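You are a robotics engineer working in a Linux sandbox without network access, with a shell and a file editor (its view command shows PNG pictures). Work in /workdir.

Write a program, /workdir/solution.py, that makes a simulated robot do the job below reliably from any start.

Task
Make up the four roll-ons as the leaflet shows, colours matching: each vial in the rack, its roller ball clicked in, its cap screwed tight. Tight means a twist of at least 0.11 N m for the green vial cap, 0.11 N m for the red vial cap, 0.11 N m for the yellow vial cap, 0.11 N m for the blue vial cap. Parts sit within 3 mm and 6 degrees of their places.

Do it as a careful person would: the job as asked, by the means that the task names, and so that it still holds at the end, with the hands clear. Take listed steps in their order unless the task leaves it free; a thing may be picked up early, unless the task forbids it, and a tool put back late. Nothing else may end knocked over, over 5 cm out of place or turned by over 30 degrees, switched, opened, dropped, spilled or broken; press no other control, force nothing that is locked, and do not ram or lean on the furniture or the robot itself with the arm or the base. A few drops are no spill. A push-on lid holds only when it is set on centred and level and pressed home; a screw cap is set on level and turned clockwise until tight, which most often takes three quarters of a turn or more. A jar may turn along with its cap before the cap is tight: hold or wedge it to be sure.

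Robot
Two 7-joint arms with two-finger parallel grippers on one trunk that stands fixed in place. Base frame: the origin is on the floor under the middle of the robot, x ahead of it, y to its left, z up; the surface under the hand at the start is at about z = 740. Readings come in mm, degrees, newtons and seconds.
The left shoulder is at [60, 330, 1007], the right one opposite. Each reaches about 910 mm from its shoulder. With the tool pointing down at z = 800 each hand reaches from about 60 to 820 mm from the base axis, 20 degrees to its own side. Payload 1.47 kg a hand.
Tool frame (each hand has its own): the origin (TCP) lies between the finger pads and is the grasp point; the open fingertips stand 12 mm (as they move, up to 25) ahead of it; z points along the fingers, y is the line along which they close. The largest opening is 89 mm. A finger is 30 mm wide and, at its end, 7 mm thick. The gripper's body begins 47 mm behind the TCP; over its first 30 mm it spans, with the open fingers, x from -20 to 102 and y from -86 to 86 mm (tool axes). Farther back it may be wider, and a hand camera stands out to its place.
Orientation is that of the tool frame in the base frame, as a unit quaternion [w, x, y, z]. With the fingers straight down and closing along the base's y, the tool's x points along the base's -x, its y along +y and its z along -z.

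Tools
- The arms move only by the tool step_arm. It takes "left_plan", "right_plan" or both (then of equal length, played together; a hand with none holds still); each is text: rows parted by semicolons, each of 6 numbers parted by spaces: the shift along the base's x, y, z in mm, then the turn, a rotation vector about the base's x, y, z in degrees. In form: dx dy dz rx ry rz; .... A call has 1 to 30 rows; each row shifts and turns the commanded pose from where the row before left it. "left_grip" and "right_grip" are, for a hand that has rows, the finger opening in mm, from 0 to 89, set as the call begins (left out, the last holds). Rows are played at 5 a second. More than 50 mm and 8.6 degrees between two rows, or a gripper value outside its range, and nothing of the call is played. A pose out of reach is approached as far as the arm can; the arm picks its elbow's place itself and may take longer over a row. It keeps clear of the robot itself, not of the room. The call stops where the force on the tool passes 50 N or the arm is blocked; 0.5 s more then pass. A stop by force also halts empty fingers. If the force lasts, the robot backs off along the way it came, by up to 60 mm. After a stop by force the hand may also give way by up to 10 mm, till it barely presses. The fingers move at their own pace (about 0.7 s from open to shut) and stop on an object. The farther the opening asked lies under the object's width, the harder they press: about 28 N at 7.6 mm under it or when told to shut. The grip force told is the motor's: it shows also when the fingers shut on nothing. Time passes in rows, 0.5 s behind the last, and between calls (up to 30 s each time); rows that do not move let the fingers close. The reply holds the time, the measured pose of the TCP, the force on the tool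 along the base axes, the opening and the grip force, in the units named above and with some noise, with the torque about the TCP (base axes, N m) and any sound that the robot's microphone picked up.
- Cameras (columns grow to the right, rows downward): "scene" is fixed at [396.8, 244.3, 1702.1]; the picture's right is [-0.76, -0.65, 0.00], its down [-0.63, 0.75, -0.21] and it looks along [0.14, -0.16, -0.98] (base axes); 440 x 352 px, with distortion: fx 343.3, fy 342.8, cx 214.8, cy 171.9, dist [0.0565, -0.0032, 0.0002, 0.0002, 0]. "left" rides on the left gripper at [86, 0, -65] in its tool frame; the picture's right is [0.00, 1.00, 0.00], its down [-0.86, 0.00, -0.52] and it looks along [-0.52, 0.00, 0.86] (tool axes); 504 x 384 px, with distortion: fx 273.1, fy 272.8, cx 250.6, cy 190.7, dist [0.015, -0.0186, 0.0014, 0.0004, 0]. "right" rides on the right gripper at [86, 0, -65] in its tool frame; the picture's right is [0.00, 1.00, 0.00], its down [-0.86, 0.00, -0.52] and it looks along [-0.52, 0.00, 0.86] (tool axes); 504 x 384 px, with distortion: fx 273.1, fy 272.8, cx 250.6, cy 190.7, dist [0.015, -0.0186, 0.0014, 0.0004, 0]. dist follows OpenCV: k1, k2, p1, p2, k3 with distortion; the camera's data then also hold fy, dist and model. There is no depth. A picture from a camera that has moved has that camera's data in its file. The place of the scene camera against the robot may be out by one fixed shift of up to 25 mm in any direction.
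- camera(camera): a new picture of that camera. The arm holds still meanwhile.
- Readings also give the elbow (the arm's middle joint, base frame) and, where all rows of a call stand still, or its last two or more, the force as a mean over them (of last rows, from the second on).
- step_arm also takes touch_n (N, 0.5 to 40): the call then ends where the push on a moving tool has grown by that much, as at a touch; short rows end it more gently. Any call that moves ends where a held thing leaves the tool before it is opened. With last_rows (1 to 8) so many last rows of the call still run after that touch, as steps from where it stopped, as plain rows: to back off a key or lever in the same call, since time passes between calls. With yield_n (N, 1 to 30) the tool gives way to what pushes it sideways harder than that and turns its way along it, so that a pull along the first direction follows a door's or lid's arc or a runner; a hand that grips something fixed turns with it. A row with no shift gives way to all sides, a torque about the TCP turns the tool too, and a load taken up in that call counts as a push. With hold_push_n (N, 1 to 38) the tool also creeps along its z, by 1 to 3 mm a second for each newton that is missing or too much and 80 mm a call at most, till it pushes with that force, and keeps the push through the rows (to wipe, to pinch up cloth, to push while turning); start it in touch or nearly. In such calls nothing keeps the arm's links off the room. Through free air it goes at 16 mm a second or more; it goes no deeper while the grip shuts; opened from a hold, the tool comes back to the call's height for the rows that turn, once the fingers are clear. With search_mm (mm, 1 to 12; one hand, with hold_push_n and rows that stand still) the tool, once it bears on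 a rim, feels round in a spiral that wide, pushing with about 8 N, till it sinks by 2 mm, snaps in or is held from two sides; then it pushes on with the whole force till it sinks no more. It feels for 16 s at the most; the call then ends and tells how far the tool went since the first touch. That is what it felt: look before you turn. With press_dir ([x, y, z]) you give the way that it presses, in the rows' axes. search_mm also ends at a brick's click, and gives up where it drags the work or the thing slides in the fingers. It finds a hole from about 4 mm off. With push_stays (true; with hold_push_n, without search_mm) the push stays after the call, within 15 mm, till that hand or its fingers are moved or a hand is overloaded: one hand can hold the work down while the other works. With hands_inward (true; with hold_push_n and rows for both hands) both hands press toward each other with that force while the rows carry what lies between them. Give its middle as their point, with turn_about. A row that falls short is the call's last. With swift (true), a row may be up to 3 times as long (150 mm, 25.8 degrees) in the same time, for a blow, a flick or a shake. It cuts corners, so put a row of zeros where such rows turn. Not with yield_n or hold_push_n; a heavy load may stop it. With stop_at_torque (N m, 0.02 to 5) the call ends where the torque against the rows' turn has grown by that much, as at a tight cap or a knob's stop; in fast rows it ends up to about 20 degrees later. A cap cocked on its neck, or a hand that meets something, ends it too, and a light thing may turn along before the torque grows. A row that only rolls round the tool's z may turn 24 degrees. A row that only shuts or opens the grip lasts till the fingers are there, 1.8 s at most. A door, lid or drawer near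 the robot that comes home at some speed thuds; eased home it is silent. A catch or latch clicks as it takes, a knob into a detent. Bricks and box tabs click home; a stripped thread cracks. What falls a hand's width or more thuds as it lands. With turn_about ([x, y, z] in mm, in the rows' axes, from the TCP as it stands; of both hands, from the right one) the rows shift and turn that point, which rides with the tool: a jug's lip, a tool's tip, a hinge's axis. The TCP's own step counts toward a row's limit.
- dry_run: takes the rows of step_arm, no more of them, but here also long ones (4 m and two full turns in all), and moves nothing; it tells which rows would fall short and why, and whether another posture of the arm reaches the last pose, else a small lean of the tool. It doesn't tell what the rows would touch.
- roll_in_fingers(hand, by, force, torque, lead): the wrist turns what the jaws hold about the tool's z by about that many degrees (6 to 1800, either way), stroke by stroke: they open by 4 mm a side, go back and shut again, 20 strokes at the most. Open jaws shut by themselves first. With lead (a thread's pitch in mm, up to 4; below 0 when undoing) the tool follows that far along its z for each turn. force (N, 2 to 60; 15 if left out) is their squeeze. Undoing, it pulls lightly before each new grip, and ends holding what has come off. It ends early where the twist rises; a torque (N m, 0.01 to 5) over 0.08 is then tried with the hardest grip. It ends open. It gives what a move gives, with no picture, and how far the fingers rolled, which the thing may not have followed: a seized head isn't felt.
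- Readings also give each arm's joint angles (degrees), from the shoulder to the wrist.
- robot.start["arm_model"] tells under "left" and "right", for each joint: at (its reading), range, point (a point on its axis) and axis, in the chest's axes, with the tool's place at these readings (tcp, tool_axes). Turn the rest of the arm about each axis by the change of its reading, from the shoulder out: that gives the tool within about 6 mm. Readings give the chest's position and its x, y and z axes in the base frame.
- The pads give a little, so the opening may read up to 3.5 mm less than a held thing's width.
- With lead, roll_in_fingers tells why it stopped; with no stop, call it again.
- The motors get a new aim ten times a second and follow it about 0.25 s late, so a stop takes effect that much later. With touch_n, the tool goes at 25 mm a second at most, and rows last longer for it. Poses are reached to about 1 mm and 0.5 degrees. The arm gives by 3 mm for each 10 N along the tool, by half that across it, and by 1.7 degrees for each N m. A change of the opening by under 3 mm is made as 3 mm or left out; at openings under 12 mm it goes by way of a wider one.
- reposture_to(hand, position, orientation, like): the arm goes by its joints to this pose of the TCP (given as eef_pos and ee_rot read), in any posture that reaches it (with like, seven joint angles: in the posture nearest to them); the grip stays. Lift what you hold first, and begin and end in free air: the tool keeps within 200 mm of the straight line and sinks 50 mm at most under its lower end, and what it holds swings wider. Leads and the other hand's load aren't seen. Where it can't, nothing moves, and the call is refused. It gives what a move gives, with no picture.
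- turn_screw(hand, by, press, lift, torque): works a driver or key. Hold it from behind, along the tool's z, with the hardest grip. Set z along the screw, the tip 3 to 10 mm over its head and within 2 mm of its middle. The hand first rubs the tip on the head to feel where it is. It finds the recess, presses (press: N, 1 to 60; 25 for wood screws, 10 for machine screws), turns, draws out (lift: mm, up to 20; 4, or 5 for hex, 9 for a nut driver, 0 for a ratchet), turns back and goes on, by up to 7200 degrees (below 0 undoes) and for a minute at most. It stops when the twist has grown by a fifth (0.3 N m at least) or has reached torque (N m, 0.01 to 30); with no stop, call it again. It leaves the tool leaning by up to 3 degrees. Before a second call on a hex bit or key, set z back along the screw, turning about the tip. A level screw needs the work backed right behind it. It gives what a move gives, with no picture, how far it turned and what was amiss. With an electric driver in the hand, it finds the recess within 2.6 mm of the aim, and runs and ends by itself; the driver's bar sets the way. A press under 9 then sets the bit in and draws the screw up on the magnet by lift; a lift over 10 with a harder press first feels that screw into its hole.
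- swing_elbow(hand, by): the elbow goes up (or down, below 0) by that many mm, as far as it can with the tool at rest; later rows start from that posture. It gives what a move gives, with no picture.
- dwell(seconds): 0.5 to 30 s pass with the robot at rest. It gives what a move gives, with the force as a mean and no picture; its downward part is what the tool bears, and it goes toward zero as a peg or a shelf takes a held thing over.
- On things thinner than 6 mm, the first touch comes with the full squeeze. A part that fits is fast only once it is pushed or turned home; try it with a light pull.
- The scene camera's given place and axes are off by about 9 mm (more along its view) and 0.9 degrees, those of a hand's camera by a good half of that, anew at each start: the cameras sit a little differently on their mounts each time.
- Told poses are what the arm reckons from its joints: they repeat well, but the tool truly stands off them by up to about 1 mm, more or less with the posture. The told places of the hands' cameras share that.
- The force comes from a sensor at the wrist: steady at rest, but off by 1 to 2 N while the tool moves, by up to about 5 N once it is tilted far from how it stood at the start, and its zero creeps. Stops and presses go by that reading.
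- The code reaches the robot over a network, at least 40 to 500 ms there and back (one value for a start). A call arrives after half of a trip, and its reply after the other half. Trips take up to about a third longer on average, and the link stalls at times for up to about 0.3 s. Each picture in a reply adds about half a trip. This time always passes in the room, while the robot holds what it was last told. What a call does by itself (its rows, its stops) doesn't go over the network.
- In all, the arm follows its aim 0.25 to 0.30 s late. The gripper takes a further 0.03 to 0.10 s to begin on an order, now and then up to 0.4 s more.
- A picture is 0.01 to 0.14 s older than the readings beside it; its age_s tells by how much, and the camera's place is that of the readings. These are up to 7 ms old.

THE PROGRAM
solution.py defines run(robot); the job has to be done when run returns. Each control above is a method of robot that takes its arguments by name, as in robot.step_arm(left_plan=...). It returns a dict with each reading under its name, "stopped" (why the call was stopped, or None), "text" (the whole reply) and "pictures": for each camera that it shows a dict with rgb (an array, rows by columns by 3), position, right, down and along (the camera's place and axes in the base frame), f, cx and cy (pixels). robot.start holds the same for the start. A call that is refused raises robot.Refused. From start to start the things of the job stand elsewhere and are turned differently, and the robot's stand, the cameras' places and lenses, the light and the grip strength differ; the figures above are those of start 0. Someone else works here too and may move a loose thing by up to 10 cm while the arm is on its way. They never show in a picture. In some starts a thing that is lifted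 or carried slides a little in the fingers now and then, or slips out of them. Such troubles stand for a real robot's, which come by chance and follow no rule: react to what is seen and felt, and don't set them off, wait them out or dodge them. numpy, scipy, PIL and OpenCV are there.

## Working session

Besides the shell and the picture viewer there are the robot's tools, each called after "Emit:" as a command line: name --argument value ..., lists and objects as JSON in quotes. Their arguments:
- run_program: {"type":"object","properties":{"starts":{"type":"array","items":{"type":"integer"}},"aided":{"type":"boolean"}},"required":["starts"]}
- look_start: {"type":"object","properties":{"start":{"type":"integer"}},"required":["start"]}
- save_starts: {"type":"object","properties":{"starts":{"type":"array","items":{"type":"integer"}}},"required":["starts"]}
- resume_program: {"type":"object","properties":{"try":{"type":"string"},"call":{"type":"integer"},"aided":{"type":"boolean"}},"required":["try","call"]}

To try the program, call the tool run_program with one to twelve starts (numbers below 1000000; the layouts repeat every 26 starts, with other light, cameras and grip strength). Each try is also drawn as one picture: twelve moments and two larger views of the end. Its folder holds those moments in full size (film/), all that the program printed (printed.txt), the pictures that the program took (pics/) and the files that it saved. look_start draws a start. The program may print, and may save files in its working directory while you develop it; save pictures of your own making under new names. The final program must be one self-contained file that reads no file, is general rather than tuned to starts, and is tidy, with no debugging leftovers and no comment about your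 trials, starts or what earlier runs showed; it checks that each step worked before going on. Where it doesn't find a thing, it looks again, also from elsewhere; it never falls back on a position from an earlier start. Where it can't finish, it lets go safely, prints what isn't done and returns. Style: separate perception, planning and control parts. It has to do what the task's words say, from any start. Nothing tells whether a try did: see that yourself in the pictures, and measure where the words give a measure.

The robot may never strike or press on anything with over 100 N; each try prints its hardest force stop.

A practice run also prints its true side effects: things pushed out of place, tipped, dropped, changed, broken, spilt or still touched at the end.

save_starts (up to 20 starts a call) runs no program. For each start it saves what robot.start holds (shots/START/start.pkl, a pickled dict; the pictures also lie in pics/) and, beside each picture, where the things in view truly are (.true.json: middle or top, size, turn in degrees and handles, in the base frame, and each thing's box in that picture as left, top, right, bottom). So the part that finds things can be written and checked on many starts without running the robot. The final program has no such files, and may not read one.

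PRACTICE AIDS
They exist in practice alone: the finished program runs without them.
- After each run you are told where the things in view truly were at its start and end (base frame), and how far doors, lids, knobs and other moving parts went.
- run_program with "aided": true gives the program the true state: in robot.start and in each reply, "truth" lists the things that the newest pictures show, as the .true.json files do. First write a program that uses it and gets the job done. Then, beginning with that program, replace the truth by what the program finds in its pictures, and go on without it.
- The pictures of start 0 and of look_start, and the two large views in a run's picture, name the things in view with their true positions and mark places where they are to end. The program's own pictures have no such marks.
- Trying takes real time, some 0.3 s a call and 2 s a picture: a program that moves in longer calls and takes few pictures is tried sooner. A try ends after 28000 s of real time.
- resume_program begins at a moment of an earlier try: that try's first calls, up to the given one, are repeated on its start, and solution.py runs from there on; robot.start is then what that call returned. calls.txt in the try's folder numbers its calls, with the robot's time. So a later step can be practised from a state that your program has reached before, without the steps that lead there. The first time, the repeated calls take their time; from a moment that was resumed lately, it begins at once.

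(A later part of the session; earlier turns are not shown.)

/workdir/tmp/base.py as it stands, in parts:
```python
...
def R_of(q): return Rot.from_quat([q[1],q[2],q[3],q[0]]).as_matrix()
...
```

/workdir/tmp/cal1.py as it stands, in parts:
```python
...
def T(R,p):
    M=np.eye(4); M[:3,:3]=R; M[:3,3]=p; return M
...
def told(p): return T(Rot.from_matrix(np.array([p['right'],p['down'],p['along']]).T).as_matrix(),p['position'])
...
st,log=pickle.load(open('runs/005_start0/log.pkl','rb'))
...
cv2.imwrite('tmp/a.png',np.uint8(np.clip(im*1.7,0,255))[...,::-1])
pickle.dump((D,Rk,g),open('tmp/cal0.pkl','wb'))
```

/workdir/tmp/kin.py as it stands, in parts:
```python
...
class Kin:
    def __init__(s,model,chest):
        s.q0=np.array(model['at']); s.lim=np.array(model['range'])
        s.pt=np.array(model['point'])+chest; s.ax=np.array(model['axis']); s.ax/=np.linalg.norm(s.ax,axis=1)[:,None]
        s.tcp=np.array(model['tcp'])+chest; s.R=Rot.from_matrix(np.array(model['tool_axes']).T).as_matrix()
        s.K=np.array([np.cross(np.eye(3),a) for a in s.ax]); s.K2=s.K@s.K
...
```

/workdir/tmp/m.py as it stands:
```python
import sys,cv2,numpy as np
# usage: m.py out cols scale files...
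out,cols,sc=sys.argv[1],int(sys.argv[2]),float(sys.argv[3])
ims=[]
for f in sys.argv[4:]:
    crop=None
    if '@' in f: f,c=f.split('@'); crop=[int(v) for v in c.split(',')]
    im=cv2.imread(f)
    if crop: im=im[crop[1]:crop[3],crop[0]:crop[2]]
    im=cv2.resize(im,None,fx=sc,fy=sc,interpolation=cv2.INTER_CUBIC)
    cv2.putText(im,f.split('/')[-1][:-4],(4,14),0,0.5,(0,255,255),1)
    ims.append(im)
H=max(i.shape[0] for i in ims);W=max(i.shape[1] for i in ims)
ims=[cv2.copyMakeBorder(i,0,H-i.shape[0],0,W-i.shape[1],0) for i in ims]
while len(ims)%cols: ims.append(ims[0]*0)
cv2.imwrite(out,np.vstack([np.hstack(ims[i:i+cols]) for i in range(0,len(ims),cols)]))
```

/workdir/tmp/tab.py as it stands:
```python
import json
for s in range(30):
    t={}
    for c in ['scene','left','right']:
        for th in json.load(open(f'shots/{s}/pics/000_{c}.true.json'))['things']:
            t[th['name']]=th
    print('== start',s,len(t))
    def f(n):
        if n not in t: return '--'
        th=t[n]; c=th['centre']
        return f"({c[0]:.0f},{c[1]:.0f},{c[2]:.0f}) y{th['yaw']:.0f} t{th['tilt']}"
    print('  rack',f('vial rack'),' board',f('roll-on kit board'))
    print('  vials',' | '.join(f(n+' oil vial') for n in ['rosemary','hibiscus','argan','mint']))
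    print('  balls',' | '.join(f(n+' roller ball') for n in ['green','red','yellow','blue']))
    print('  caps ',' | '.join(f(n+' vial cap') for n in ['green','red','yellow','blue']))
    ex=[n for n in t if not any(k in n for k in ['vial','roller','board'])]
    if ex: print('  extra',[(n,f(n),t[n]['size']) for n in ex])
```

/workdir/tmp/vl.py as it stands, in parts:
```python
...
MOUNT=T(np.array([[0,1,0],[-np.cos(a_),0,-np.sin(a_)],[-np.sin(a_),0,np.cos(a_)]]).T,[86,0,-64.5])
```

View /workdir/tmp/a.png

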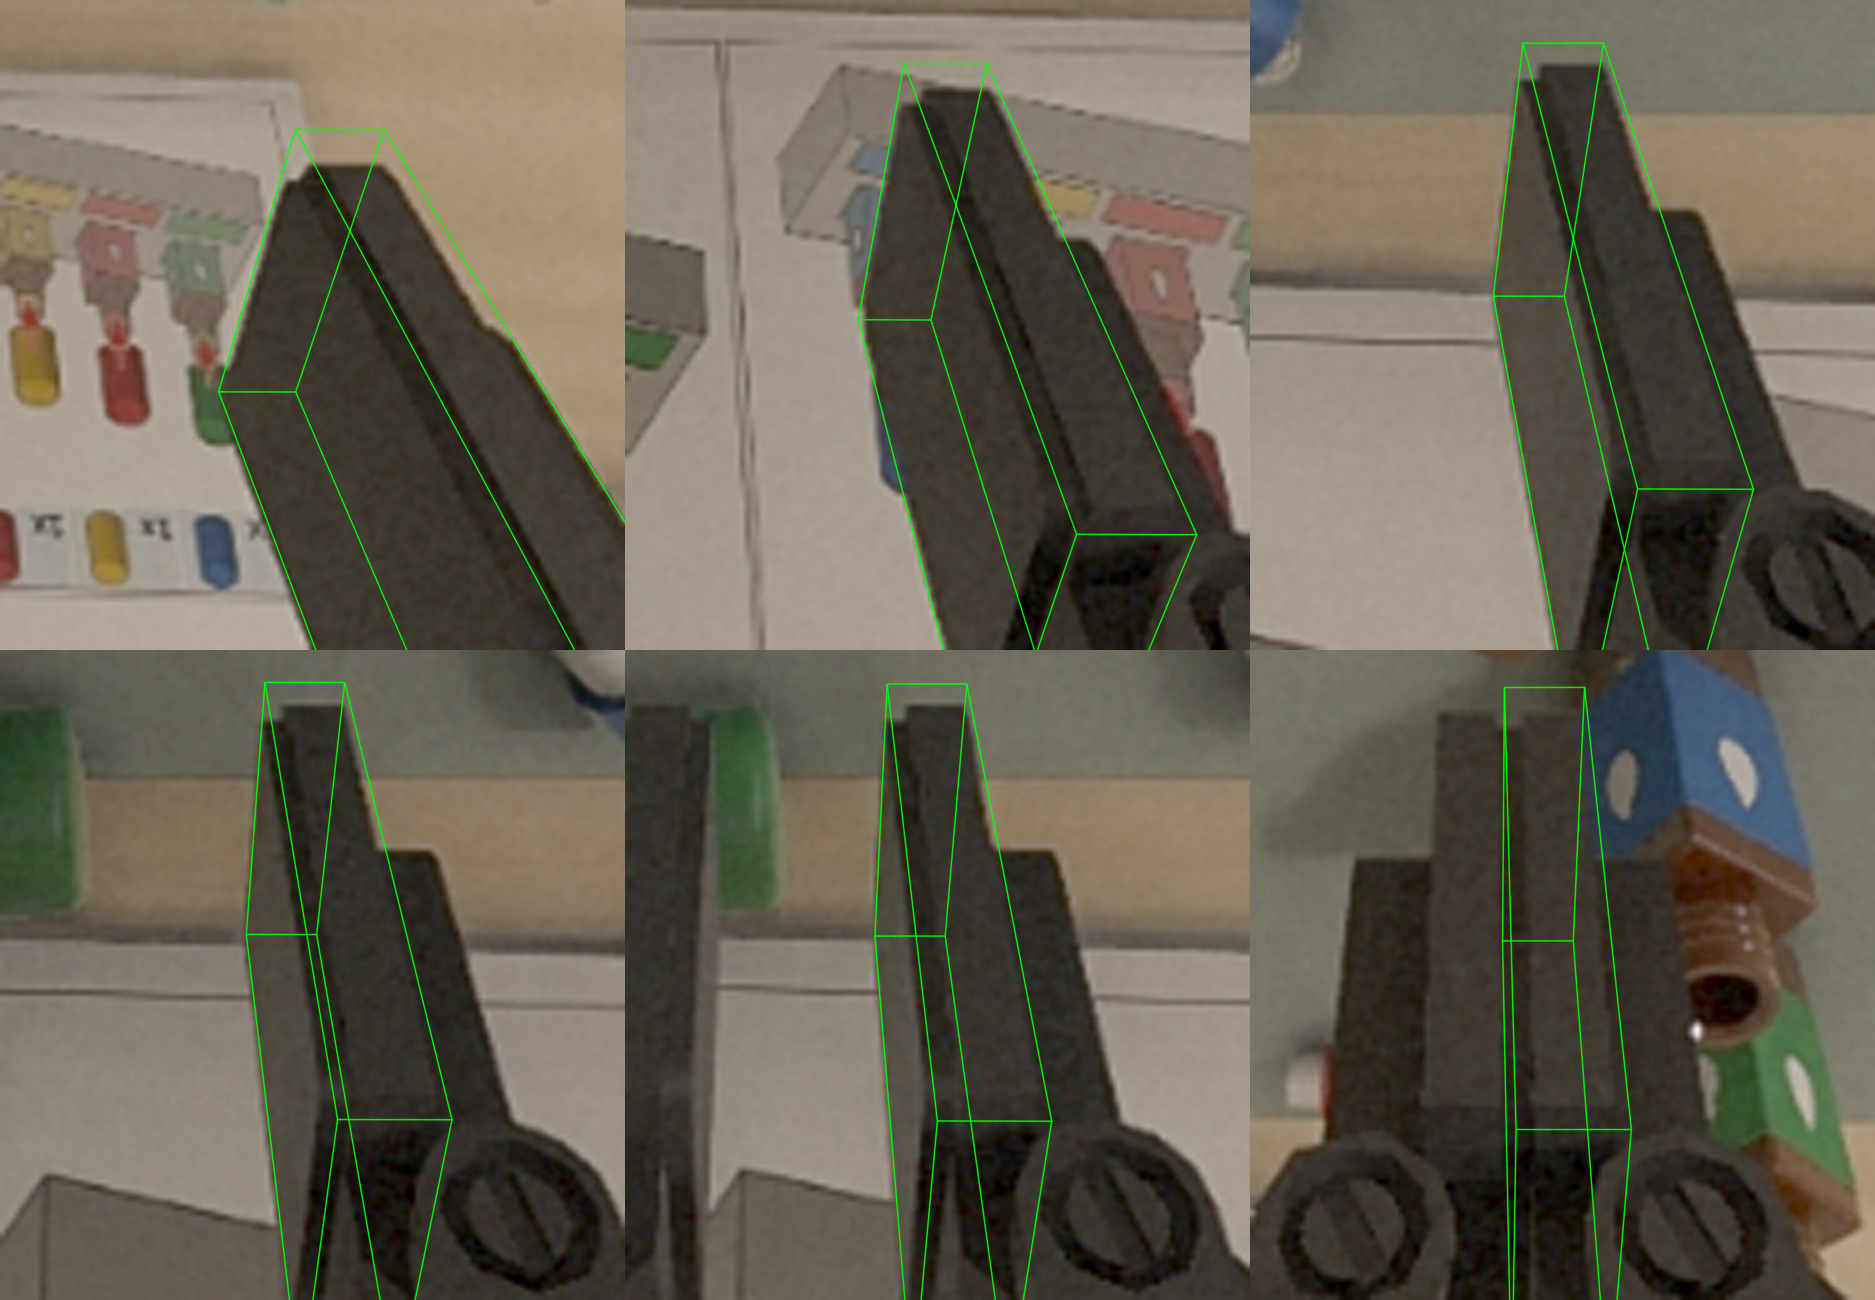

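```bash
cd /workdir; cat > tmp/f2.py <<'E'
import sys; sys.path.insert(0,'tmp')
from vl import *
st,L=pickle.load(open('runs/005_start0/log.pkl','rb'))
for i,(n,k,r) in enumerate(L):
    if 'time' in r: last=r
    if n=='camera' and i<60:
        h=k['camera']; p=r['pictures'][h]; C=told(p); Tc=C@np.linalg.inv(MOUNT)
        print(i,h[0],last[h+'_eef_pos'],np.round(Tc[:3,3]-last[h+'_eef_pos'],2),np.round(Rot.from_matrix(Tc[:3,:3]@R_of(last[h+'_ee_rot']).T).as_rotvec(degrees=True),2))
E
python3 tmp/f2.py | sed -n '1,28p'
python3 - <<'E'
s=open('/workdir/tmp/cal1.py').read()
s=s.replace("pics=[","""for i,(n,k,r) in enumerate(log):
    if 'time' in r: last=r
    if n=='camera':
        h=k['camera']; p=r['pictures'][h]; a_=np.arctan2(.5173,.8558)
        Rm=np.array([[0,1,0],[-np.cos(a_),0,-np.sin(a_)],[-np.sin(a_),0,np.cos(a_)]]).T
        p['position']=np.array(last[h+'_eef_pos'])+told(p)[:3,:3]@Rm.T@[86.26,0,-64.65]
pics=[""").replace('cal0.pkl','cal2.pkl')
open('/workdir/tmp/cal2.py','w').write(s)
E
python3 tmp/cal2.py | tail -6
```

```text
2 r [480.2, -100.3, 1015.1] [-0.49 -0.71  0.16] [ 0.01 -0.07  0.09]
4 r [480.1, -100.1, 1015.2] [-0.43 -0.91  0.06] [ 0.01 -0.   -0.04]
6 r [480.1, -100.1, 1015.2] [-0.43 -0.91  0.07] [ 0.02 -0.   -0.04]
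8 r [480.1, -100.1, 1015.1] [-0.43 -0.91  0.16] [ 0.01 -0.   -0.04]
10 r [480.1, -100.1, 1015.2] [-0.43 -0.91  0.06] [ 0.01 -0.   -0.04]
12 r [480.1, -100.1, 1015.2] [-0.53 -0.91  0.06] [ 0.01 -0.   -0.04]
14 r [480.1, -100.1, 1015.1] [-0.43 -0.91  0.16] [ 0.01 -0.   -0.04]
16 r [479.7, -15.1, 964.5] [-0.29 -0.19 -0.18] [-0.01 -0.15 -0.08]
18 r [480.0, -15.4, 964.6] [-0.64 -0.39 -0.18] [-0.01 -0.02 -0.04]
20 r [480.1, -15.4, 964.6] [-0.74 -0.39 -0.19] [-0.02 -0.02 -0.04]
23 r [479.5, -220.1, 1089.7] [-0.26 -0.7  -0.14] [ 0.01 -0.01 -0.02]
25 r [479.5, -220.1, 1089.7] [-0.26 -0.7  -0.14] [ 0.01 -0.01 -0.02]
29 l [475.2, 25.1, 939.2] [ 0.06 -0.25 -0.22] [-0.1   0.06  0.07]
31 l [561.4, 25.2, 882.1] [ 0.28 -0.45  0.68] [ 0.04 -0.07 -0.02]
33 l [525.2, 27.4, 918.6] [ 0.14 -0.37 -0.41] [-0.05  0.04 -0.1 ]
35 l [553.1, 64.1, 882.6] [ 0.41 -0.52 -0.42] [-0.01  0.   -0.13]
37 l [523.0, -12.6, 922.6] [ 0.36 -0.4  -0.3 ] [-0.08  0.04 -0.04]
39 l [489.4, 29.4, 908.0] [ 0.5  -0.31 -0.51] [-0.02  0.   -0.09]
41 l [485.7, 26.5, 881.9] [ 0.68 -0.32  0.04] [ 0.04  0.01 -0.1 ]
43 l [556.1, 25.6, 912.8] [ 0.98 -0.24 -0.37] [-0.05 -0.09 -0.13]
45 l [519.7, 22.3, 908.0] [0.38 0.19 0.01] [ 0.03  0.   -0.17]
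47 l [523.5, -2.6, 884.9] [ 0.25 -0.44 -0.07] [-0.06  0.11 -0.23]
51 r [471.5, 14.7, 940.6] [-0.96 -0.7   0.42] [0.14 0.09 0.01]
53 r [479.5, 13.8, 934.7] [-1.35 -0.51  0.54] [-0.03  0.1  -0.01]
55 r [479.0, 13.9, 934.9] [-0.85 -0.61  0.44] [-0.03  0.1  -0.01]
57 r [479.0, 13.8, 934.9] [-0.85 -0.51  0.44] [-0.03  0.1  -0.01]
59 r [479.0, 13.8, 934.9] [-0.85 -0.51  0.44] [-0.03  0.1  -0.01]
2 [-2.55, -3.19, -7.73, 0.56, -0.28, 0.04, -5.02, -2.31, 4.73, -0.39, 0.15, 0.06, -0.4, 0.16, -0.35, -0.23, -0.95, -0.33, 50.0, 44.13, -35.06, -13.06, 0.0] 0.181
[('l', 160, 0.26), ('l', 167, 0.16), ('l', 166, 0.18), ('l', 166, 0.2), ('l', 160, 0.16), ('l', 159, 0.16), ('l', 173, 0.15), ('l', 162, 0.23), ('l', 144, 0.18), ('l', 169, 0.22), ('r', 162, 0.19), ('r', 165, 0.22), ('r', 168, 0.24), ('r', 161, 0.09), ('r', 167, 0.17), ('l', 154, 0.17), ('r', 157, 0.16)]
[[ 9.92000e-01  1.28000e-01 -1.60000e-02  5.23623e+02]
 [-1.27000e-01  9.92000e-01  6.00000e-03  2.52100e+01]
 [ 1.70000e-02 -4.00000e-03  1.00000e+00  7.80645e+02]
 [ 0.00000e+00  0.00000e+00  0.00000e+00  1.00000e+00]]
```

```bash
cd /workdir
cat > src/a_geometry.py <<'E'
"""Makes up the four roll-ons: vials into the rack, roller balls clicked in, caps screwed tight.

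Lengths are in mm, angles in degrees, forces in N. A pose is a 4 x 4 matrix, in the robot's base
frame unless its name says otherwise. A part's frame has its origin in the middle of its lower end
(as it stands in the finished roll-on) and its z along its axis.
"""
import itertools
from dataclasses import dataclass, field

import cv2
import numpy as np
from scipy.ndimage import map_coordinates
from scipy.optimize import least_squares, minimize
from scipy.spatial.transform import Rotation


# ======================================================================================
# Geometry
# ======================================================================================

X, Y, Z = np.eye(3)


def unit(v):
    v = np.asarray(v, float)
    return v / np.maximum(np.linalg.norm(v, axis=-1, keepdims=True), 1e-12)


def pose_of(axes=None, origin=(0, 0, 0)):
    pose = np.eye(4)
    if axes is not None:
        pose[:3, :3] = axes
    pose[:3, 3] = origin
    return pose


def shift(vector):
    return pose_of(origin=vector)


def turn(rotation_vector, about=(0, 0, 0)):
    axes = cv2.Rodrigues(np.radians(np.asarray(rotation_vector, float)))[0]
    return pose_of(axes, about - axes @ about)


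def twist(values):
    """Pose from a shift and a rotation vector, six numbers in all."""
    return shift(values[:3]) @ turn(values[3:6])


def inverse(pose):
    return pose_of(pose[:3, :3].T, -pose[:3, :3].T @ pose[:3, 3])


def apply(pose, points):
    return np.asarray(points, float) @ pose[:3, :3].T + pose[:3, 3]


def rotation_between(start, end):
    """Rotation vector, in the base axes, that turns one pose's axes into another's."""
    return Rotation.from_matrix(end[:3, :3] @ start[:3, :3].T).as_rotvec(degrees=True)


def angle_between(a, b):
    return np.degrees(np.arccos(np.clip(np.sum(unit(a) * unit(b), axis=-1), -1, 1)))


def distance(a, b):
    return float(np.linalg.norm(np.asarray(a) - b))


def heading_of(vector):
    return np.degrees(np.arctan2(vector[1], vector[0]))


def level(heading):
    return np.array([np.cos(np.radians(heading)), np.sin(np.radians(heading)), 0.0])


def frame(z_axis, y_hint, origin=(0, 0, 0)):
    z_axis = unit(z_axis)
    x_axis = unit(np.cross(y_hint, z_axis))
    return pose_of(np.column_stack([x_axis, np.cross(z_axis, x_axis), z_axis]), origin)


def hand_pose(origin, yaw=0.0, pitch=0.0):
    """Tool pointing down; yaw 0 has the camera toward the robot, a positive pitch raises it."""
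    return shift(origin) @ turn(yaw * Z) @ turn((180 + pitch) * Y)


def ramp(x, zero, one):
    return np.clip((x - zero) / (one - zero), 0, 1)
E
cat > src/b_models.py <<'E'


# ======================================================================================
# What is known of the kit and of the gripper
# ======================================================================================

HANDS = ("left", "right")
COLOURS = ("green", "red", "yellow", "blue")        # in the order of the rack's pockets

TABLE_Z = 740.0
BOARD_SIZE = np.array([260.0, 580.0, 8.0])
RACK_SIZE = np.array([210.0, 80.0, 34.0])           # its frame lies in the middle of its top
POCKET_X = dict(zip(COLOURS, (-75.0, -25.0, 25.0, 75.0)))
POCKET_Y = 10.0
LABEL_Y, LABEL_SIZE = -24.0, (44.0, 22.0)

PAINT, GLASS, WHITE, PLAIN = 1, 2, 3, 0             # what a surface of a part looks like


@dataclass(frozen=True)
class Segment:
    """A slice of a part along its axis: round, or square with the radius as half its side."""
    low: float
    high: float
    radius: float
    look: int
    square: bool = False
    top_radius: float = None

    def outline(self):
        angles = np.radians(np.arange(45, 405, 90 if self.square else 15))
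        ring = np.column_stack([np.cos(angles), np.sin(angles)]) * (2 ** 0.5 if self.square else 1)
        ends = ((self.radius, self.low), (self.top_radius or self.radius, self.high))
        return np.vstack([np.column_stack([r * ring, np.full(len(ring), z)]) for r, z in ends])


@dataclass(frozen=True)
class Kind:
    name: str
    length: float
    radius: float
    painted_middle: float
    segments: tuple

    @property
    def square(self):
        return self.segments[0].square


VIAL = Kind("vial", 72.0, 12.0, 32.0, (
    Segment(0, 10, 12, GLASS, True), Segment(10, 54, 12, PAINT, True),
    Segment(54, 60, 12, GLASS, True), Segment(60, 72, 8.5, GLASS)))
ROLLER = Kind("roller ball", 24.0, 7.5, 14.0, (
    Segment(0, 9, 5, WHITE), Segment(9, 19, 7.5, PAINT), Segment(19, 23, 5, PLAIN, top_radius=3)))
CAP = Kind("cap", 35.0, 12.0, 17.5, (
    Segment(0, 33, 12, PAINT), Segment(33, 35, 12, PAINT, top_radius=10.5)))
KINDS = (VIAL, ROLLER, CAP)

OPEN = 89.0
PAD_HALF_WIDTH = 15.0
CAMERA_MOUNT = frame((-0.5173, 0, 0.8558), (-0.8558, 0, -0.5173), (86.26, 0, -64.65))


def fingertip(gap):
    """How far the fingertips stand ahead of the TCP at this opening."""
    return float(np.interp(gap, (0, 15, 24, 30, 40, 55, 70, 89),
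                           (24.6, 25.5, 25.4, 25.1, 24.3, 22.4, 19.1, 12.6)))
E
cat > src/c_vision.py <<'E'


# ======================================================================================
# Perception: pictures
# ======================================================================================

def blur(image, sigma):
    return cv2.GaussianBlur(image, (0, 0), sigma)


def sample(image, pixels):
    """Bilinear values of an image at (column, row) places; channels, if any, come last."""
    where = [pixels[..., 1], pixels[..., 0]]
    if image.ndim == 2:
        return map_coordinates(image, where, order=1, mode="nearest")
    return np.stack([sample(image[..., c], pixels) for c in range(image.shape[2])], axis=-1)


def classify(rgb):
    """Masks of the four paints and of the other surfaces that matter."""
    smooth = blur(rgb, 0.6)
    hue, saturation, value = cv2.split(cv2.cvtColor(smooth / 255, cv2.COLOR_RGB2HSV))
    hue = (hue + 60) % 360 - 60

    def band(low, high, least_saturation, least_value=0.08):
        return (hue > low) & (hue < high) & (saturation > least_saturation) & (value > least_value)

    return {
        "green": band(76, 130, 0.36), "red": band(-20, 13, 0.52),
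        "yellow": band(31, 52, 0.68, 0.12), "blue": band(190, 245, 0.22),
        "glass": band(13, 27, 0.55, 0.04), "cloth": band(135, 180, 0.28, 0.05),
        "board": band(42, 110, 0.05, 0.12) & (saturation < 0.36),
        "dark": (value < 0.2) & (saturation < 0.6),
    }


def matte(rgb, mask):
    """A mask with its boundary made exact, by unmixing the colours on its two sides."""
    square = np.ones((3, 3), np.uint8)
    mask = mask.astype(np.uint8)
    inside = np.maximum(cv2.erode(mask, square), 0.02 * mask).astype(np.float32)
    outside = 1 - cv2.dilate(mask, square).astype(np.float32)
    front, back = (blur(rgb * w[..., None], 1.3) / (blur(w, 1.3)[..., None] + 1e-6)
                   for w in (inside, outside))
    contrast = front - back
    share = np.sum((rgb - back) * contrast, axis=2) / (np.sum(contrast ** 2, axis=2) + 1e-3)
    return np.where(inside == 1, 1, np.where(outside == 1, 0, np.clip(share, 0, 1)))


class View:
    """A hand camera's picture, with the tool's pose and opening when it was taken."""

    def __init__(self, picture, hand, tool, gap, mounts):
        self.rgb = picture["rgb"].astype(np.float32)
        self.size = np.array(self.rgb.shape[1::-1])
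        self.focal = np.array([picture["f"], picture.get("fy", picture["f"])])
        self.centre = np.array([picture["cx"], picture["cy"]])
        self.distortion = np.array(picture.get("dist", np.zeros(5)), float)
        self.hand, self.tool, self.gap, self.mounts = hand, tool, gap, mounts
        self.masks = classify(self.rgb)

    @property
    def camera(self):
        return self.tool @ self.mounts[self.hand]

    @property
    def eye(self):
        return self.camera[:3, 3]

    def project(self, points, camera=None):
        camera = self.camera if camera is None else camera
        local = (np.asarray(points, float) - camera[:3, 3]) @ camera[:3, :3]
        xy = np.clip(local[..., :2] / np.maximum(local[..., 2:], 1.0), -1.6, 1.6)
        x, y = xy[..., 0], xy[..., 1]
        k1, k2, p1, p2, k3 = self.distortion
        r2 = x * x + y * y
        bent = xy * (1 + r2 * (k1 + r2 * (k2 + r2 * k3)))[..., None]
        bent[..., 0] += 2 * p1 * x * y + p2 * (r2 + 2 * x * x)
        bent[..., 1] += 2 * p2 * x * y + p1 * (r2 + 2 * y * y)
        return bent * self.focal + self.centre

    def rays(self, pixels):
        plain = (np.asarray(pixels, float).reshape(-1, 1, 2) - self.centre) / self.focal
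        xy = cv2.undistortPoints(plain, np.eye(3), self.distortion)[:, 0]
        return unit(np.column_stack([xy, np.ones(len(xy))]) @ self.camera[:3, :3].T)

    def on_plane(self, pixels, height):
        rays = self.rays(pixels)
        return self.eye + rays * ((height - self.eye[2]) / np.minimum(rays[:, 2:], -1e-3))

    def scale_at(self, point):
        """Pixels for each mm at a point."""
        return self.focal[0] / max((point - self.eye) @ self.camera[:3, 2], 1.0)

    def contains(self, pixels, border=3):
        return np.all((pixels > border) & (pixels < self.size - 1 - border), axis=-1)

    def silhouette(self, solids, grow=0):
        """Mask of convex solids, each given by its corners."""
        mask = np.zeros(self.rgb.shape[:2], np.uint8)
        for corners in solids:
            if np.min((corners - self.eye) @ self.camera[:3, 2]) > 5:
                hull = cv2.convexHull(np.int32(self.project(corners) * 16))
                cv2.fillConvexPoly(mask, hull, 1, shift=4)
        return cv2.dilate(mask, np.ones((2 * grow + 1,) * 2, np.uint8)).astype(bool)

    def fingers(self, grow=2):
        """Mask of the hand's own fingers."""
        blocks = ((16, 0, 7.5, 0, 42), (11, 0, 14, 8, 42), (15, 0, 24, 38, 62))
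        return self.silhouette([
            apply(self.tool, list(itertools.product(
                (-half, half), side * (self.gap / 2 + np.array([inner, outer])),
                fingertip(self.gap) - np.array([front, back]))))
            for side in (-1, 1) for half, inner, outer, front, back in blocks], grow)


# ======================================================================================
# Perception: fitting a part's shape to pictures
# ======================================================================================

class Evidence:
    """How much each pixel around a part speaks for each of its looks, in one view."""

    def __init__(self, view, kind, colour, middle, slack=8.0, hidden=None):
        self.view, self.kind, self.camera = view, kind, view.camera
        self.outlines = [segment.outline() for segment in kind.segments]
        self.corners = np.vstack(self.outlines)
        self.breaks = np.cumsum([len(o) for o in self.outlines])[:-1]
        self.scale = view.scale_at(middle)
        reach = (0.75 * kind.length + slack) * self.scale + 4
        pixel = view.project(middle)
        self.low = np.clip(pixel - reach, 0, view.size - 4).astype(int)
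        high = np.maximum(np.clip(pixel + reach, 0, view.size).astype(int), self.low + 4)
        window = np.s_[self.low[1]:high[1], self.low[0]:high[0]]
        rgb, masks = view.rgb[window], {name: m[window] for name, m in view.masks.items()}

        paint = matte(rgb, masks[colour])
        others = np.any([masks[c] for c in COLOURS if c != colour], axis=0)
        open_view = ~others & ~(view.fingers() if hidden is None else hidden)[window]
        layers = np.zeros((4,) + paint.shape, np.float32)
        layers[PAINT] = 2 * paint - 1
        if kind is VIAL:
            glass = matte(rgb, cv2.medianBlur(np.uint8(masks["glass"] | masks["dark"]), 3))
            layers[GLASS] = 0.7 * (2 * glass * (1 - paint) - 1)
        if kind is ROLLER:
            blueness = rgb[..., 2] / (np.median(rgb[..., 2]) + 1)
            layers[WHITE] = 0.5 * (2 * ramp(blueness, 1.0, 1.5) * (1 - paint) - 1)
        self.zoom = max(1, int(190 / reach / 2 + 0.5))
        layers = [cv2.resize(layer, None, fx=self.zoom, fy=self.zoom) for layer in layers * open_view]
        self.shape = layers[0].shape
        self.layers = np.reshape(layers, -1)
        self.open_view = cv2.resize(np.uint8(open_view), self.shape[::-1]).astype(bool)
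        self.index = np.arange(layers[0].size, dtype=np.int32)
        self.area = 1 / (self.zoom * self.scale) ** 2

    def draw(self, pose):
        """The looks that the part would show at a pose, pixel by pixel."""
        pixels = self.view.project(apply(pose, self.corners), self.camera)
        pixels = (pixels - self.low + 0.5) * self.zoom - 0.5
        eye = (self.camera[:3, 3] - pose[:3, 3]) @ pose[:3, 2]
        pieces = sorted(zip(self.kind.segments, np.split(pixels, self.breaks)),
                        key=lambda piece: -max(piece[0].low - eye, eye - piece[0].high))
        canvas = np.zeros(self.shape, np.uint8)
        for segment, corners in pieces:
            outward = corners - corners.mean(axis=0)
            corners = corners - 0.5 * unit(outward)         # the fill includes its boundary
            cv2.fillConvexPoly(canvas, cv2.convexHull(np.int32(corners * 16)), segment.look, shift=4)
        return canvas

    def score(self, pose):
        """The area, in square mm, that agrees with the pose, less the area that does not."""
        looks = self.draw(pose).ravel()
        return self.area * float(self.layers[looks * np.int32(looks.size) + self.index].sum())

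    def agreement(self, pose):
        """The share of the paint in plain view that is confirmed, and that paint's area."""
        paint = (self.draw(pose) == PAINT) & self.open_view
        votes = self.layers.reshape(4, *self.shape)[PAINT][paint]
        return (float(np.mean(votes > 0)) if len(votes) else 0.0), len(votes) * self.area


def search(cost, steps, rounds=2):
    """Minimum of a cost near zero, by simplex searches that begin with these step sizes."""
    best = np.zeros(len(steps))
    for scale in (1.0, 0.4, 0.2)[:rounds]:
        simplex = np.vstack([best, best + scale * np.diag(steps)])
        result = minimize(cost, best, method="Nelder-Mead", options={
            "initial_simplex": simplex, "xatol": 0.08, "fatol": 0.3, "maxfev": 50 * len(steps)})
        best = result.x
    return best, result.fun
E
cat > build.sh <<'E'
#!/bin/bash
# build.sh [extra files...]: concatenates src into solution.py
cd /workdir; cat src/*.py "$@" > solution.py; python3 -m py_compile solution.py
E
chmod +x build.sh
cat > tmp/shape.py <<'E'
import sys,pickle; sys.path.insert(0,'tmp')
exec(''.join(open(f'src/{f}').read() for f in ['a_geometry.py','b_models.py','c_vision.py']))
import time
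def R_of(q): return Rotation.from_quat([q[1],q[2],q[3],q[0]]).as_matrix()
D,Rk,g=pickle.load(open('tmp/cal2.pkl','rb'))
mounts={h:CAMERA_MOUNT@D[h] for h in HANDS}
def load(L):
    V=[]
    for n,k,r in L:
        if 'time' in r: last=r
        if n=='camera':
            h=k['camera']; p=r['pictures'][h]
            R=frame(p['along'],p['down'])[:3,:3]@CAMERA_MOUNT[:3,:3].T
            V.append(View(p,h,pose_of(R,last[h+'_eef_pos']),last[h+'_finger_gap'],mounts))
    return V
def overlay(e,pose,size=240):
    c=e.draw(pose); h,w=np.array(e.shape)//e.zoom
    S=size/max(h,w)
    im=cv2.resize(np.uint8(255*(e.view.rgb[e.low[1]:e.low[1]+h,e.low[0]:e.low[0]+w]/255)**.7),None,fx=S,fy=S,interpolation=cv2.INTER_CUBIC)
    c=cv2.resize(c,im.shape[1::-1],interpolation=cv2.INTER_NEAREST)
    ed=(c!=np.roll(c,1,0))|(c!=np.roll(c,1,1)); im[ed]=im[ed]*.4+np.array([0,150,150])
    return cv2.copyMakeBorder(im,0,size-im.shape[0],0,size-im.shape[1],0)
def sheet(tiles,cols,f='tmp/a.png'):
    while len(tiles)%cols: tiles.append(tiles[0]*0)
    cv2.imwrite(f,np.vstack([np.hstack(tiles[i:i+cols]) for i in range(0,len(tiles),cols)])[...,::-1])
if __name__=='__main__':
  V=load(pickle.load(open('runs/004_start0/log.pkl','rb')))+load(pickle.load(open('runs/005_start0/log.pkl','rb'))[1])
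  tiles=[]
  for kind,col,c,hd in [(VIAL,'yellow',(504,289,784),-85),(VIAL,'red',(553,244,784),49),(ROLLER,'red',(723,211,755.5),88),(ROLLER,'yellow',(724,-86,755.5),104),(CAP,'yellow',(491,-118,760),-55)]:
    c=np.array(c,float)
    P=(shift(c)@turn(hd*Z) if kind is VIAL else frame(level(hd),Z,c))@shift(-kind.length/2*Z)
    vs=sorted([v for v in V if v.contains(v.project(c),20) and (c-v.eye)@v.camera[:3,2]>50 and not v.fingers(6)[tuple(np.int32(v.project(c))[::-1])]],key=lambda v:distance(v.eye,c))[:6]
    E=[Evidence(v,kind,col,c,2) for v in vs]
    best=[]
    for Pi in [P]+([] if kind is VIAL else [turn(180*Z,c)@P]):
        t=time.time()
        f=lambda x: shift(x[:3])@turn(x[3:],c)@Pi
        x,s=search(lambda x:-sum(e.score(f(x)) for e in E),[2,2,2,5,5,5]); best.append((s,f(x),x))
        print(kind.name,col,np.round(x,1),round(s),round(time.time()-t,2),[round(e.agreement(f(x))[0],2) for e in E],[round(distance(v.eye,c)) for v in vs])
    P=min(best,key=lambda b:b[0])[1]
    tiles+=[overlay(e,P,300) for e in E]+[np.zeros((300,300,3),np.uint8)]*(6-len(E))
  sheet(tiles,6)
E
python3 tmp/shape.py
```

```text
vial yellow [ 0.1 -0.3 -0.1  1.6 -0.4 -4.9] -3966 0.35 [0.81, 0.78, 0.0, 0.82, 0.79, 0.81] [168, 187, 204, 343, 423, 423]
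vial red [-0.1  0.1 -0.8  0.7  0.3 -0.4] -3590 0.3 [0.76, 0.76, 0.77, 0.72, 0.71, 0.79] [179, 215, 228, 233, 324, 340]
roller ball red [ 0.7 -0.1 -0.4  1.1  0.8  2.9] -668 0.24 [0.92, 0.75, 0.8, 0.93, 0.78, 0.87] [173, 193, 270, 275, 314, 394]
roller ball red [ 1.   2.9 -0.8 -5.   3.9 -4.1] -463 0.26 [0.89, 0.73, 0.8, 0.9, 0.78, 0.91] [173, 193, 270, 275, 314, 394]
roller ball yellow [-0.1 -0.6  0.3 -1.   4.1  0.8] -706 0.24 [0.83, 0.83, 0.81, 0.83, 0.84, 0.8] [196, 197, 305, 307, 310, 338]
roller ball yellow [  0.4   0.4  -1.1 -28.4  16.9 -18. ] -474 0.33 [0.85, 0.85, 0.81, 0.89, 0.86, 0.82] [196, 197, 305, 307, 310, 338]
cap yellow [ 0.3 -1.1 -0.5 -2.1  0.7  0.2] -5706 0.21 [0.98, 0.98, 0.97, 0.95, 0.98, 0.94] [145, 229, 263, 264, 265, 267]
cap yellow [ 0.  -0.7 -0.7 -3.   3.1  0.4] -5675 0.24 [0.98, 0.98, 0.97, 0.95, 0.97, 0.94] [145, 229, 263, 264, 265, 267]
```

View /workdir/tmp/a.png

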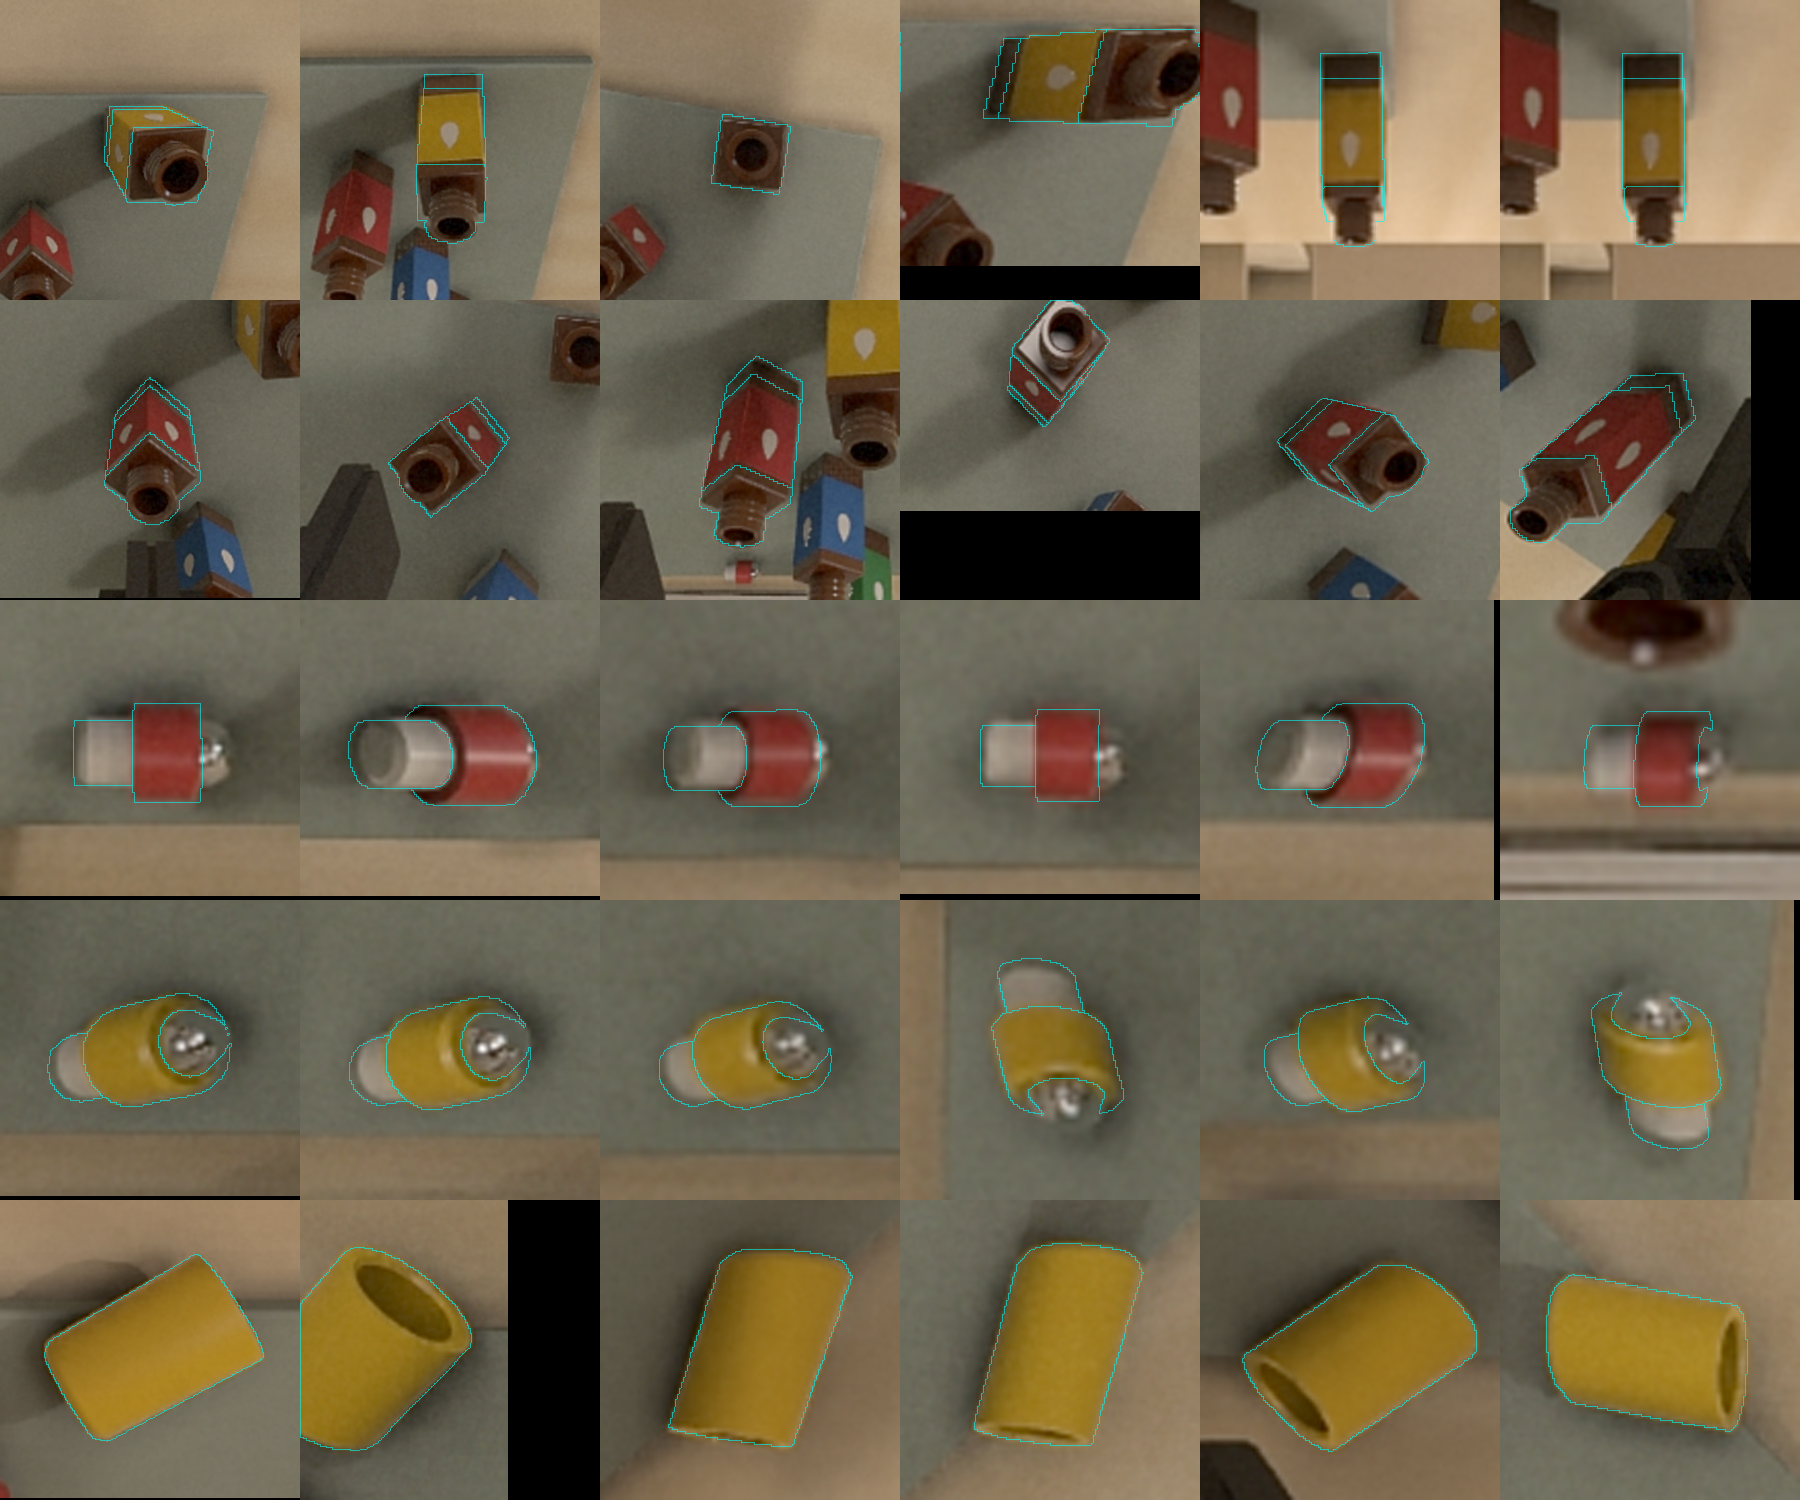

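```bash
cd /workdir; python3 - <<'E'
s=open('src/b_models.py').read()
s=s.replace("""Segment(0, 10, 12, GLASS, True), Segment(10, 54, 12, PAINT, True),
    Segment(54, 60, 12, GLASS, True), Segment(60, 72, 8.5, GLASS)))""","""Segment(0, 14, 12, GLASS, True), Segment(14, 53, 12, PAINT, True),
    Segment(53, 57, 12, GLASS, True), Segment(57, 72, 8.5, GLASS)))""").replace('72.0, 12.0, 32.0','72.0, 12.0, 33.5')
open('src/b_models.py','w').write(s)
E
cat > src/f_arm.py <<'E'


# ======================================================================================
# Planning: the arms
# ======================================================================================

def spins(axis, angles):
    """Rotation matrices about one axis, for an array of angles."""
    cross = np.cross(np.eye(3), axis)
    angles = np.radians(angles)[..., None, None]
    return np.eye(3) + np.sin(angles) * cross + (1 - np.cos(angles)) * (cross @ cross)


def wrap(angles):
    return (angles + 180) % 360 - 180


class Arm:
    """Kinematics of one arm: joints about z and y in turn, with offsets at elbow and wrist."""

    def __init__(self, model, chest):
        self.limits = np.array(model["range"], float)
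        self.points = apply(chest, model["point"])
        self.axes = unit(model["axis"]) @ chest[:3, :3].T
        tool_axes = Rotation.from_matrix(np.transpose(model["tool_axes"])).as_matrix()
        self.tool = chest @ pose_of(tool_axes, model["tcp"])
        tool, points, links = self.forward(-np.array(model["at"], float))
        self.axes = np.round([link @ axis for link, axis in zip(links, self.axes)])
        self.tool, self.points = tool, points
        self.shoulder = points[0]

    def forward(self, joints):
        """Tool poses, joint points and link axes for postures (joint angles come last)."""
        joints = np.asarray(joints, float)
        axes, origin, points, links = np.eye(3), np.zeros(3), [], []
        for k in range(7):
            point = np.broadcast_to(axes @ self.points[k] + origin, joints.shape[:-1] + (3,))
            axes = axes @ spins(self.axes[k], joints[..., k])
            origin = point - axes @ self.points[k]
            points.append(point)
            links.append(axes)
        tool = np.zeros(joints.shape[:-1] + (4, 4))
        tool[..., :3, :3], tool[..., 3, 3] = axes @ self.tool[:3, :3], 1
        tool[..., :3, 3] = axes @ self.tool[:3, 3] + origin
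        return tool, np.stack(points, axis=-2), np.stack(links, axis=-3)

    def postures(self, tool, margin=6.0):
        """Postures that put the tool at a pose, sampled over the last joint's angle."""
        upper, fore = self.points[3] - self.shoulder, self.points[5] - self.points[3]
        upper, fore, sense = upper * (1, 0, 1), fore * (1, 0, 1), self.axes[0, 2]
        roll = np.tile(np.arange(-170.0, 171.0, 4.0), 2)
        branch = np.repeat([1.0, -1.0], len(roll) // 2)
        wrist_axes = tool[:3, :3] @ self.tool[:3, :3].T @ spins(self.axes[6], -roll)
        span = tool[:3, 3] - wrist_axes @ (self.tool[:3, 3] - self.points[5]) - self.shoulder
        bend = ((np.sum(span ** 2, axis=1) - upper @ upper - fore @ fore)
                / (2 * np.linalg.norm(upper) * np.linalg.norm(fore)))
        elbow = np.arccos(np.clip(bend, -1, 1)) + np.arctan2(*upper[::2]) - np.arctan2(*fore[::2])
        flat = upper + spins(Y, np.degrees(elbow)) @ fore
        cone = elbow - np.arctan2(flat[:, 0], flat[:, 2])
        line, hinge = unit(span), wrist_axes[:, :, 1]
        along = np.sum(line * hinge, axis=1)
        across = hinge - along[:, None] * line
        share = -along / (np.tan(cone) * np.linalg.norm(across, axis=1) + 1e-9)
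        valid = (np.abs(bend) < 0.985) & (np.abs(share) < 1)
        side = (share[:, None] * unit(across) + np.cross(line, unit(across))
                * (branch * np.sqrt(np.maximum(1 - share ** 2, 0)))[:, None])
        forearm = np.cos(cone)[:, None] * line + np.sin(cone)[:, None] * side
        normal = np.cross(line, side)
        fore_axes = np.stack([np.cross(normal, forearm), normal, forearm], axis=2)
        arm = fore_axes @ spins(Y, -np.degrees(elbow))
        wrist = fore_axes.transpose(0, 2, 1) @ wrist_axes
        found = []
        for flip in (1, -1):
            found.append(np.degrees(np.column_stack([
                sense * np.arctan2(flip * arm[:, 1, 2], flip * arm[:, 0, 2]),
                flip * np.arccos(np.clip(arm[:, 2, 2], -1, 1)),
                sense * np.arctan2(flip * arm[:, 2, 1], -flip * arm[:, 2, 0]), elbow,
                sense * np.arctan2(-wrist[:, 0, 1], wrist[:, 1, 1]),
                np.arctan2(-wrist[:, 2, 0], wrist[:, 2, 2]), np.radians(roll)]))[valid])
        found = np.vstack(found)
        return found[self.room(found) > margin]

    def room(self, joints):
        """The angle left to the nearest joint limit."""
        return np.min(np.minimum(joints - self.limits[:, 0], self.limits[:, 1] - joints), axis=-1)

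    LINK_RADII = np.array([65.0] * 3 + [75.0] + [60.0] * 2 + [46.0] * 5 + [46.0] * 2 + [42.0] * 3)

    def links(self, joints):
        """Centres of spheres that cover the arm, up to the gripper."""
        tool, points, links = self.forward(joints)
        elbow, wrist, forearm = points[..., 3, :], points[..., 5, :], links[..., 3, :, 2]
        tcp, ahead = tool[..., :3, 3], tool[..., :3, 2]
        centres = [self.shoulder + share * (elbow - self.shoulder) for share in (0.25, 0.5, 0.75, 1)]
        centres += [wrist - back * forearm for back in (290, 235, 180, 135, 90, 45, 0)]
        centres += [wrist + share * (tcp - 247 * ahead - wrist) for share in (0.5, 1)]
        centres += [tcp - back * ahead for back in (215, 185, 155)]
        return np.stack(centres, axis=-2)
E
cat > tmp/t.py <<'E'
import pickle,time
exec(''.join(open(f'src/{f}').read() for f in ['a_geometry.py','b_models.py','f_arm.py']))
st=pickle.load(open('shots/0/start.pkl','rb'))
ch=pose_of(np.array(st['chest axes']).T,st['chest position'])
for h in HANDS:
    a=Arm(st['arm_model'][h],ch); sg=1 if h=='left' else -1
    for P in [hand_pose((550,0,800),0,0),hand_pose((550,0,845),180,90),hand_pose((550,0,845),90*sg,90),hand_pose((550,0,845),-90*sg,90)]:
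        t=time.time(); Q=a.postures(P); t=time.time()-t
        if not len(Q): print(h,'none'); continue
        T=a.forward(Q)[0]; low=(a.links(Q)[...,2]-a.LINK_RADII).min(1)
        print(h,len(Q),round(t*1e3,1),'ms',np.abs(T[:,:3,3]-P[:3,3]).max().round(2),np.abs(T[:,:3,:3]-P[:3,:3]).max().round(4),(low>790).sum(),Q[np.argmax(a.room(Q)-1e3*(low<790))].round())
E
python3 tmp/t.py
```

```text
left 24 0.7 ms 0.24 0.0 24 [ -14.   58.   65.   94.  -57.   67. -114.]
left 66 0.8 ms 0.17 0.0 23 [   4.   49.   47.  130. -147.  100.  146.]
left 72 0.5 ms 0.21 0.0 54 [  58.   65.  -56.  113.  136.  121. -138.]
left none
right 24 0.5 ms 0.12 0.0 24 [ -14.   58.   65.   94.  -57.   67. -114.]
right 65 0.5 ms 0.13 0.0 22 [   5.   49.   47.  130. -147.  100.  146.]
right 72 0.5 ms 0.11 0.0 54 [  58.   65.  -56.  113.  136.  121. -138.]
right none
```

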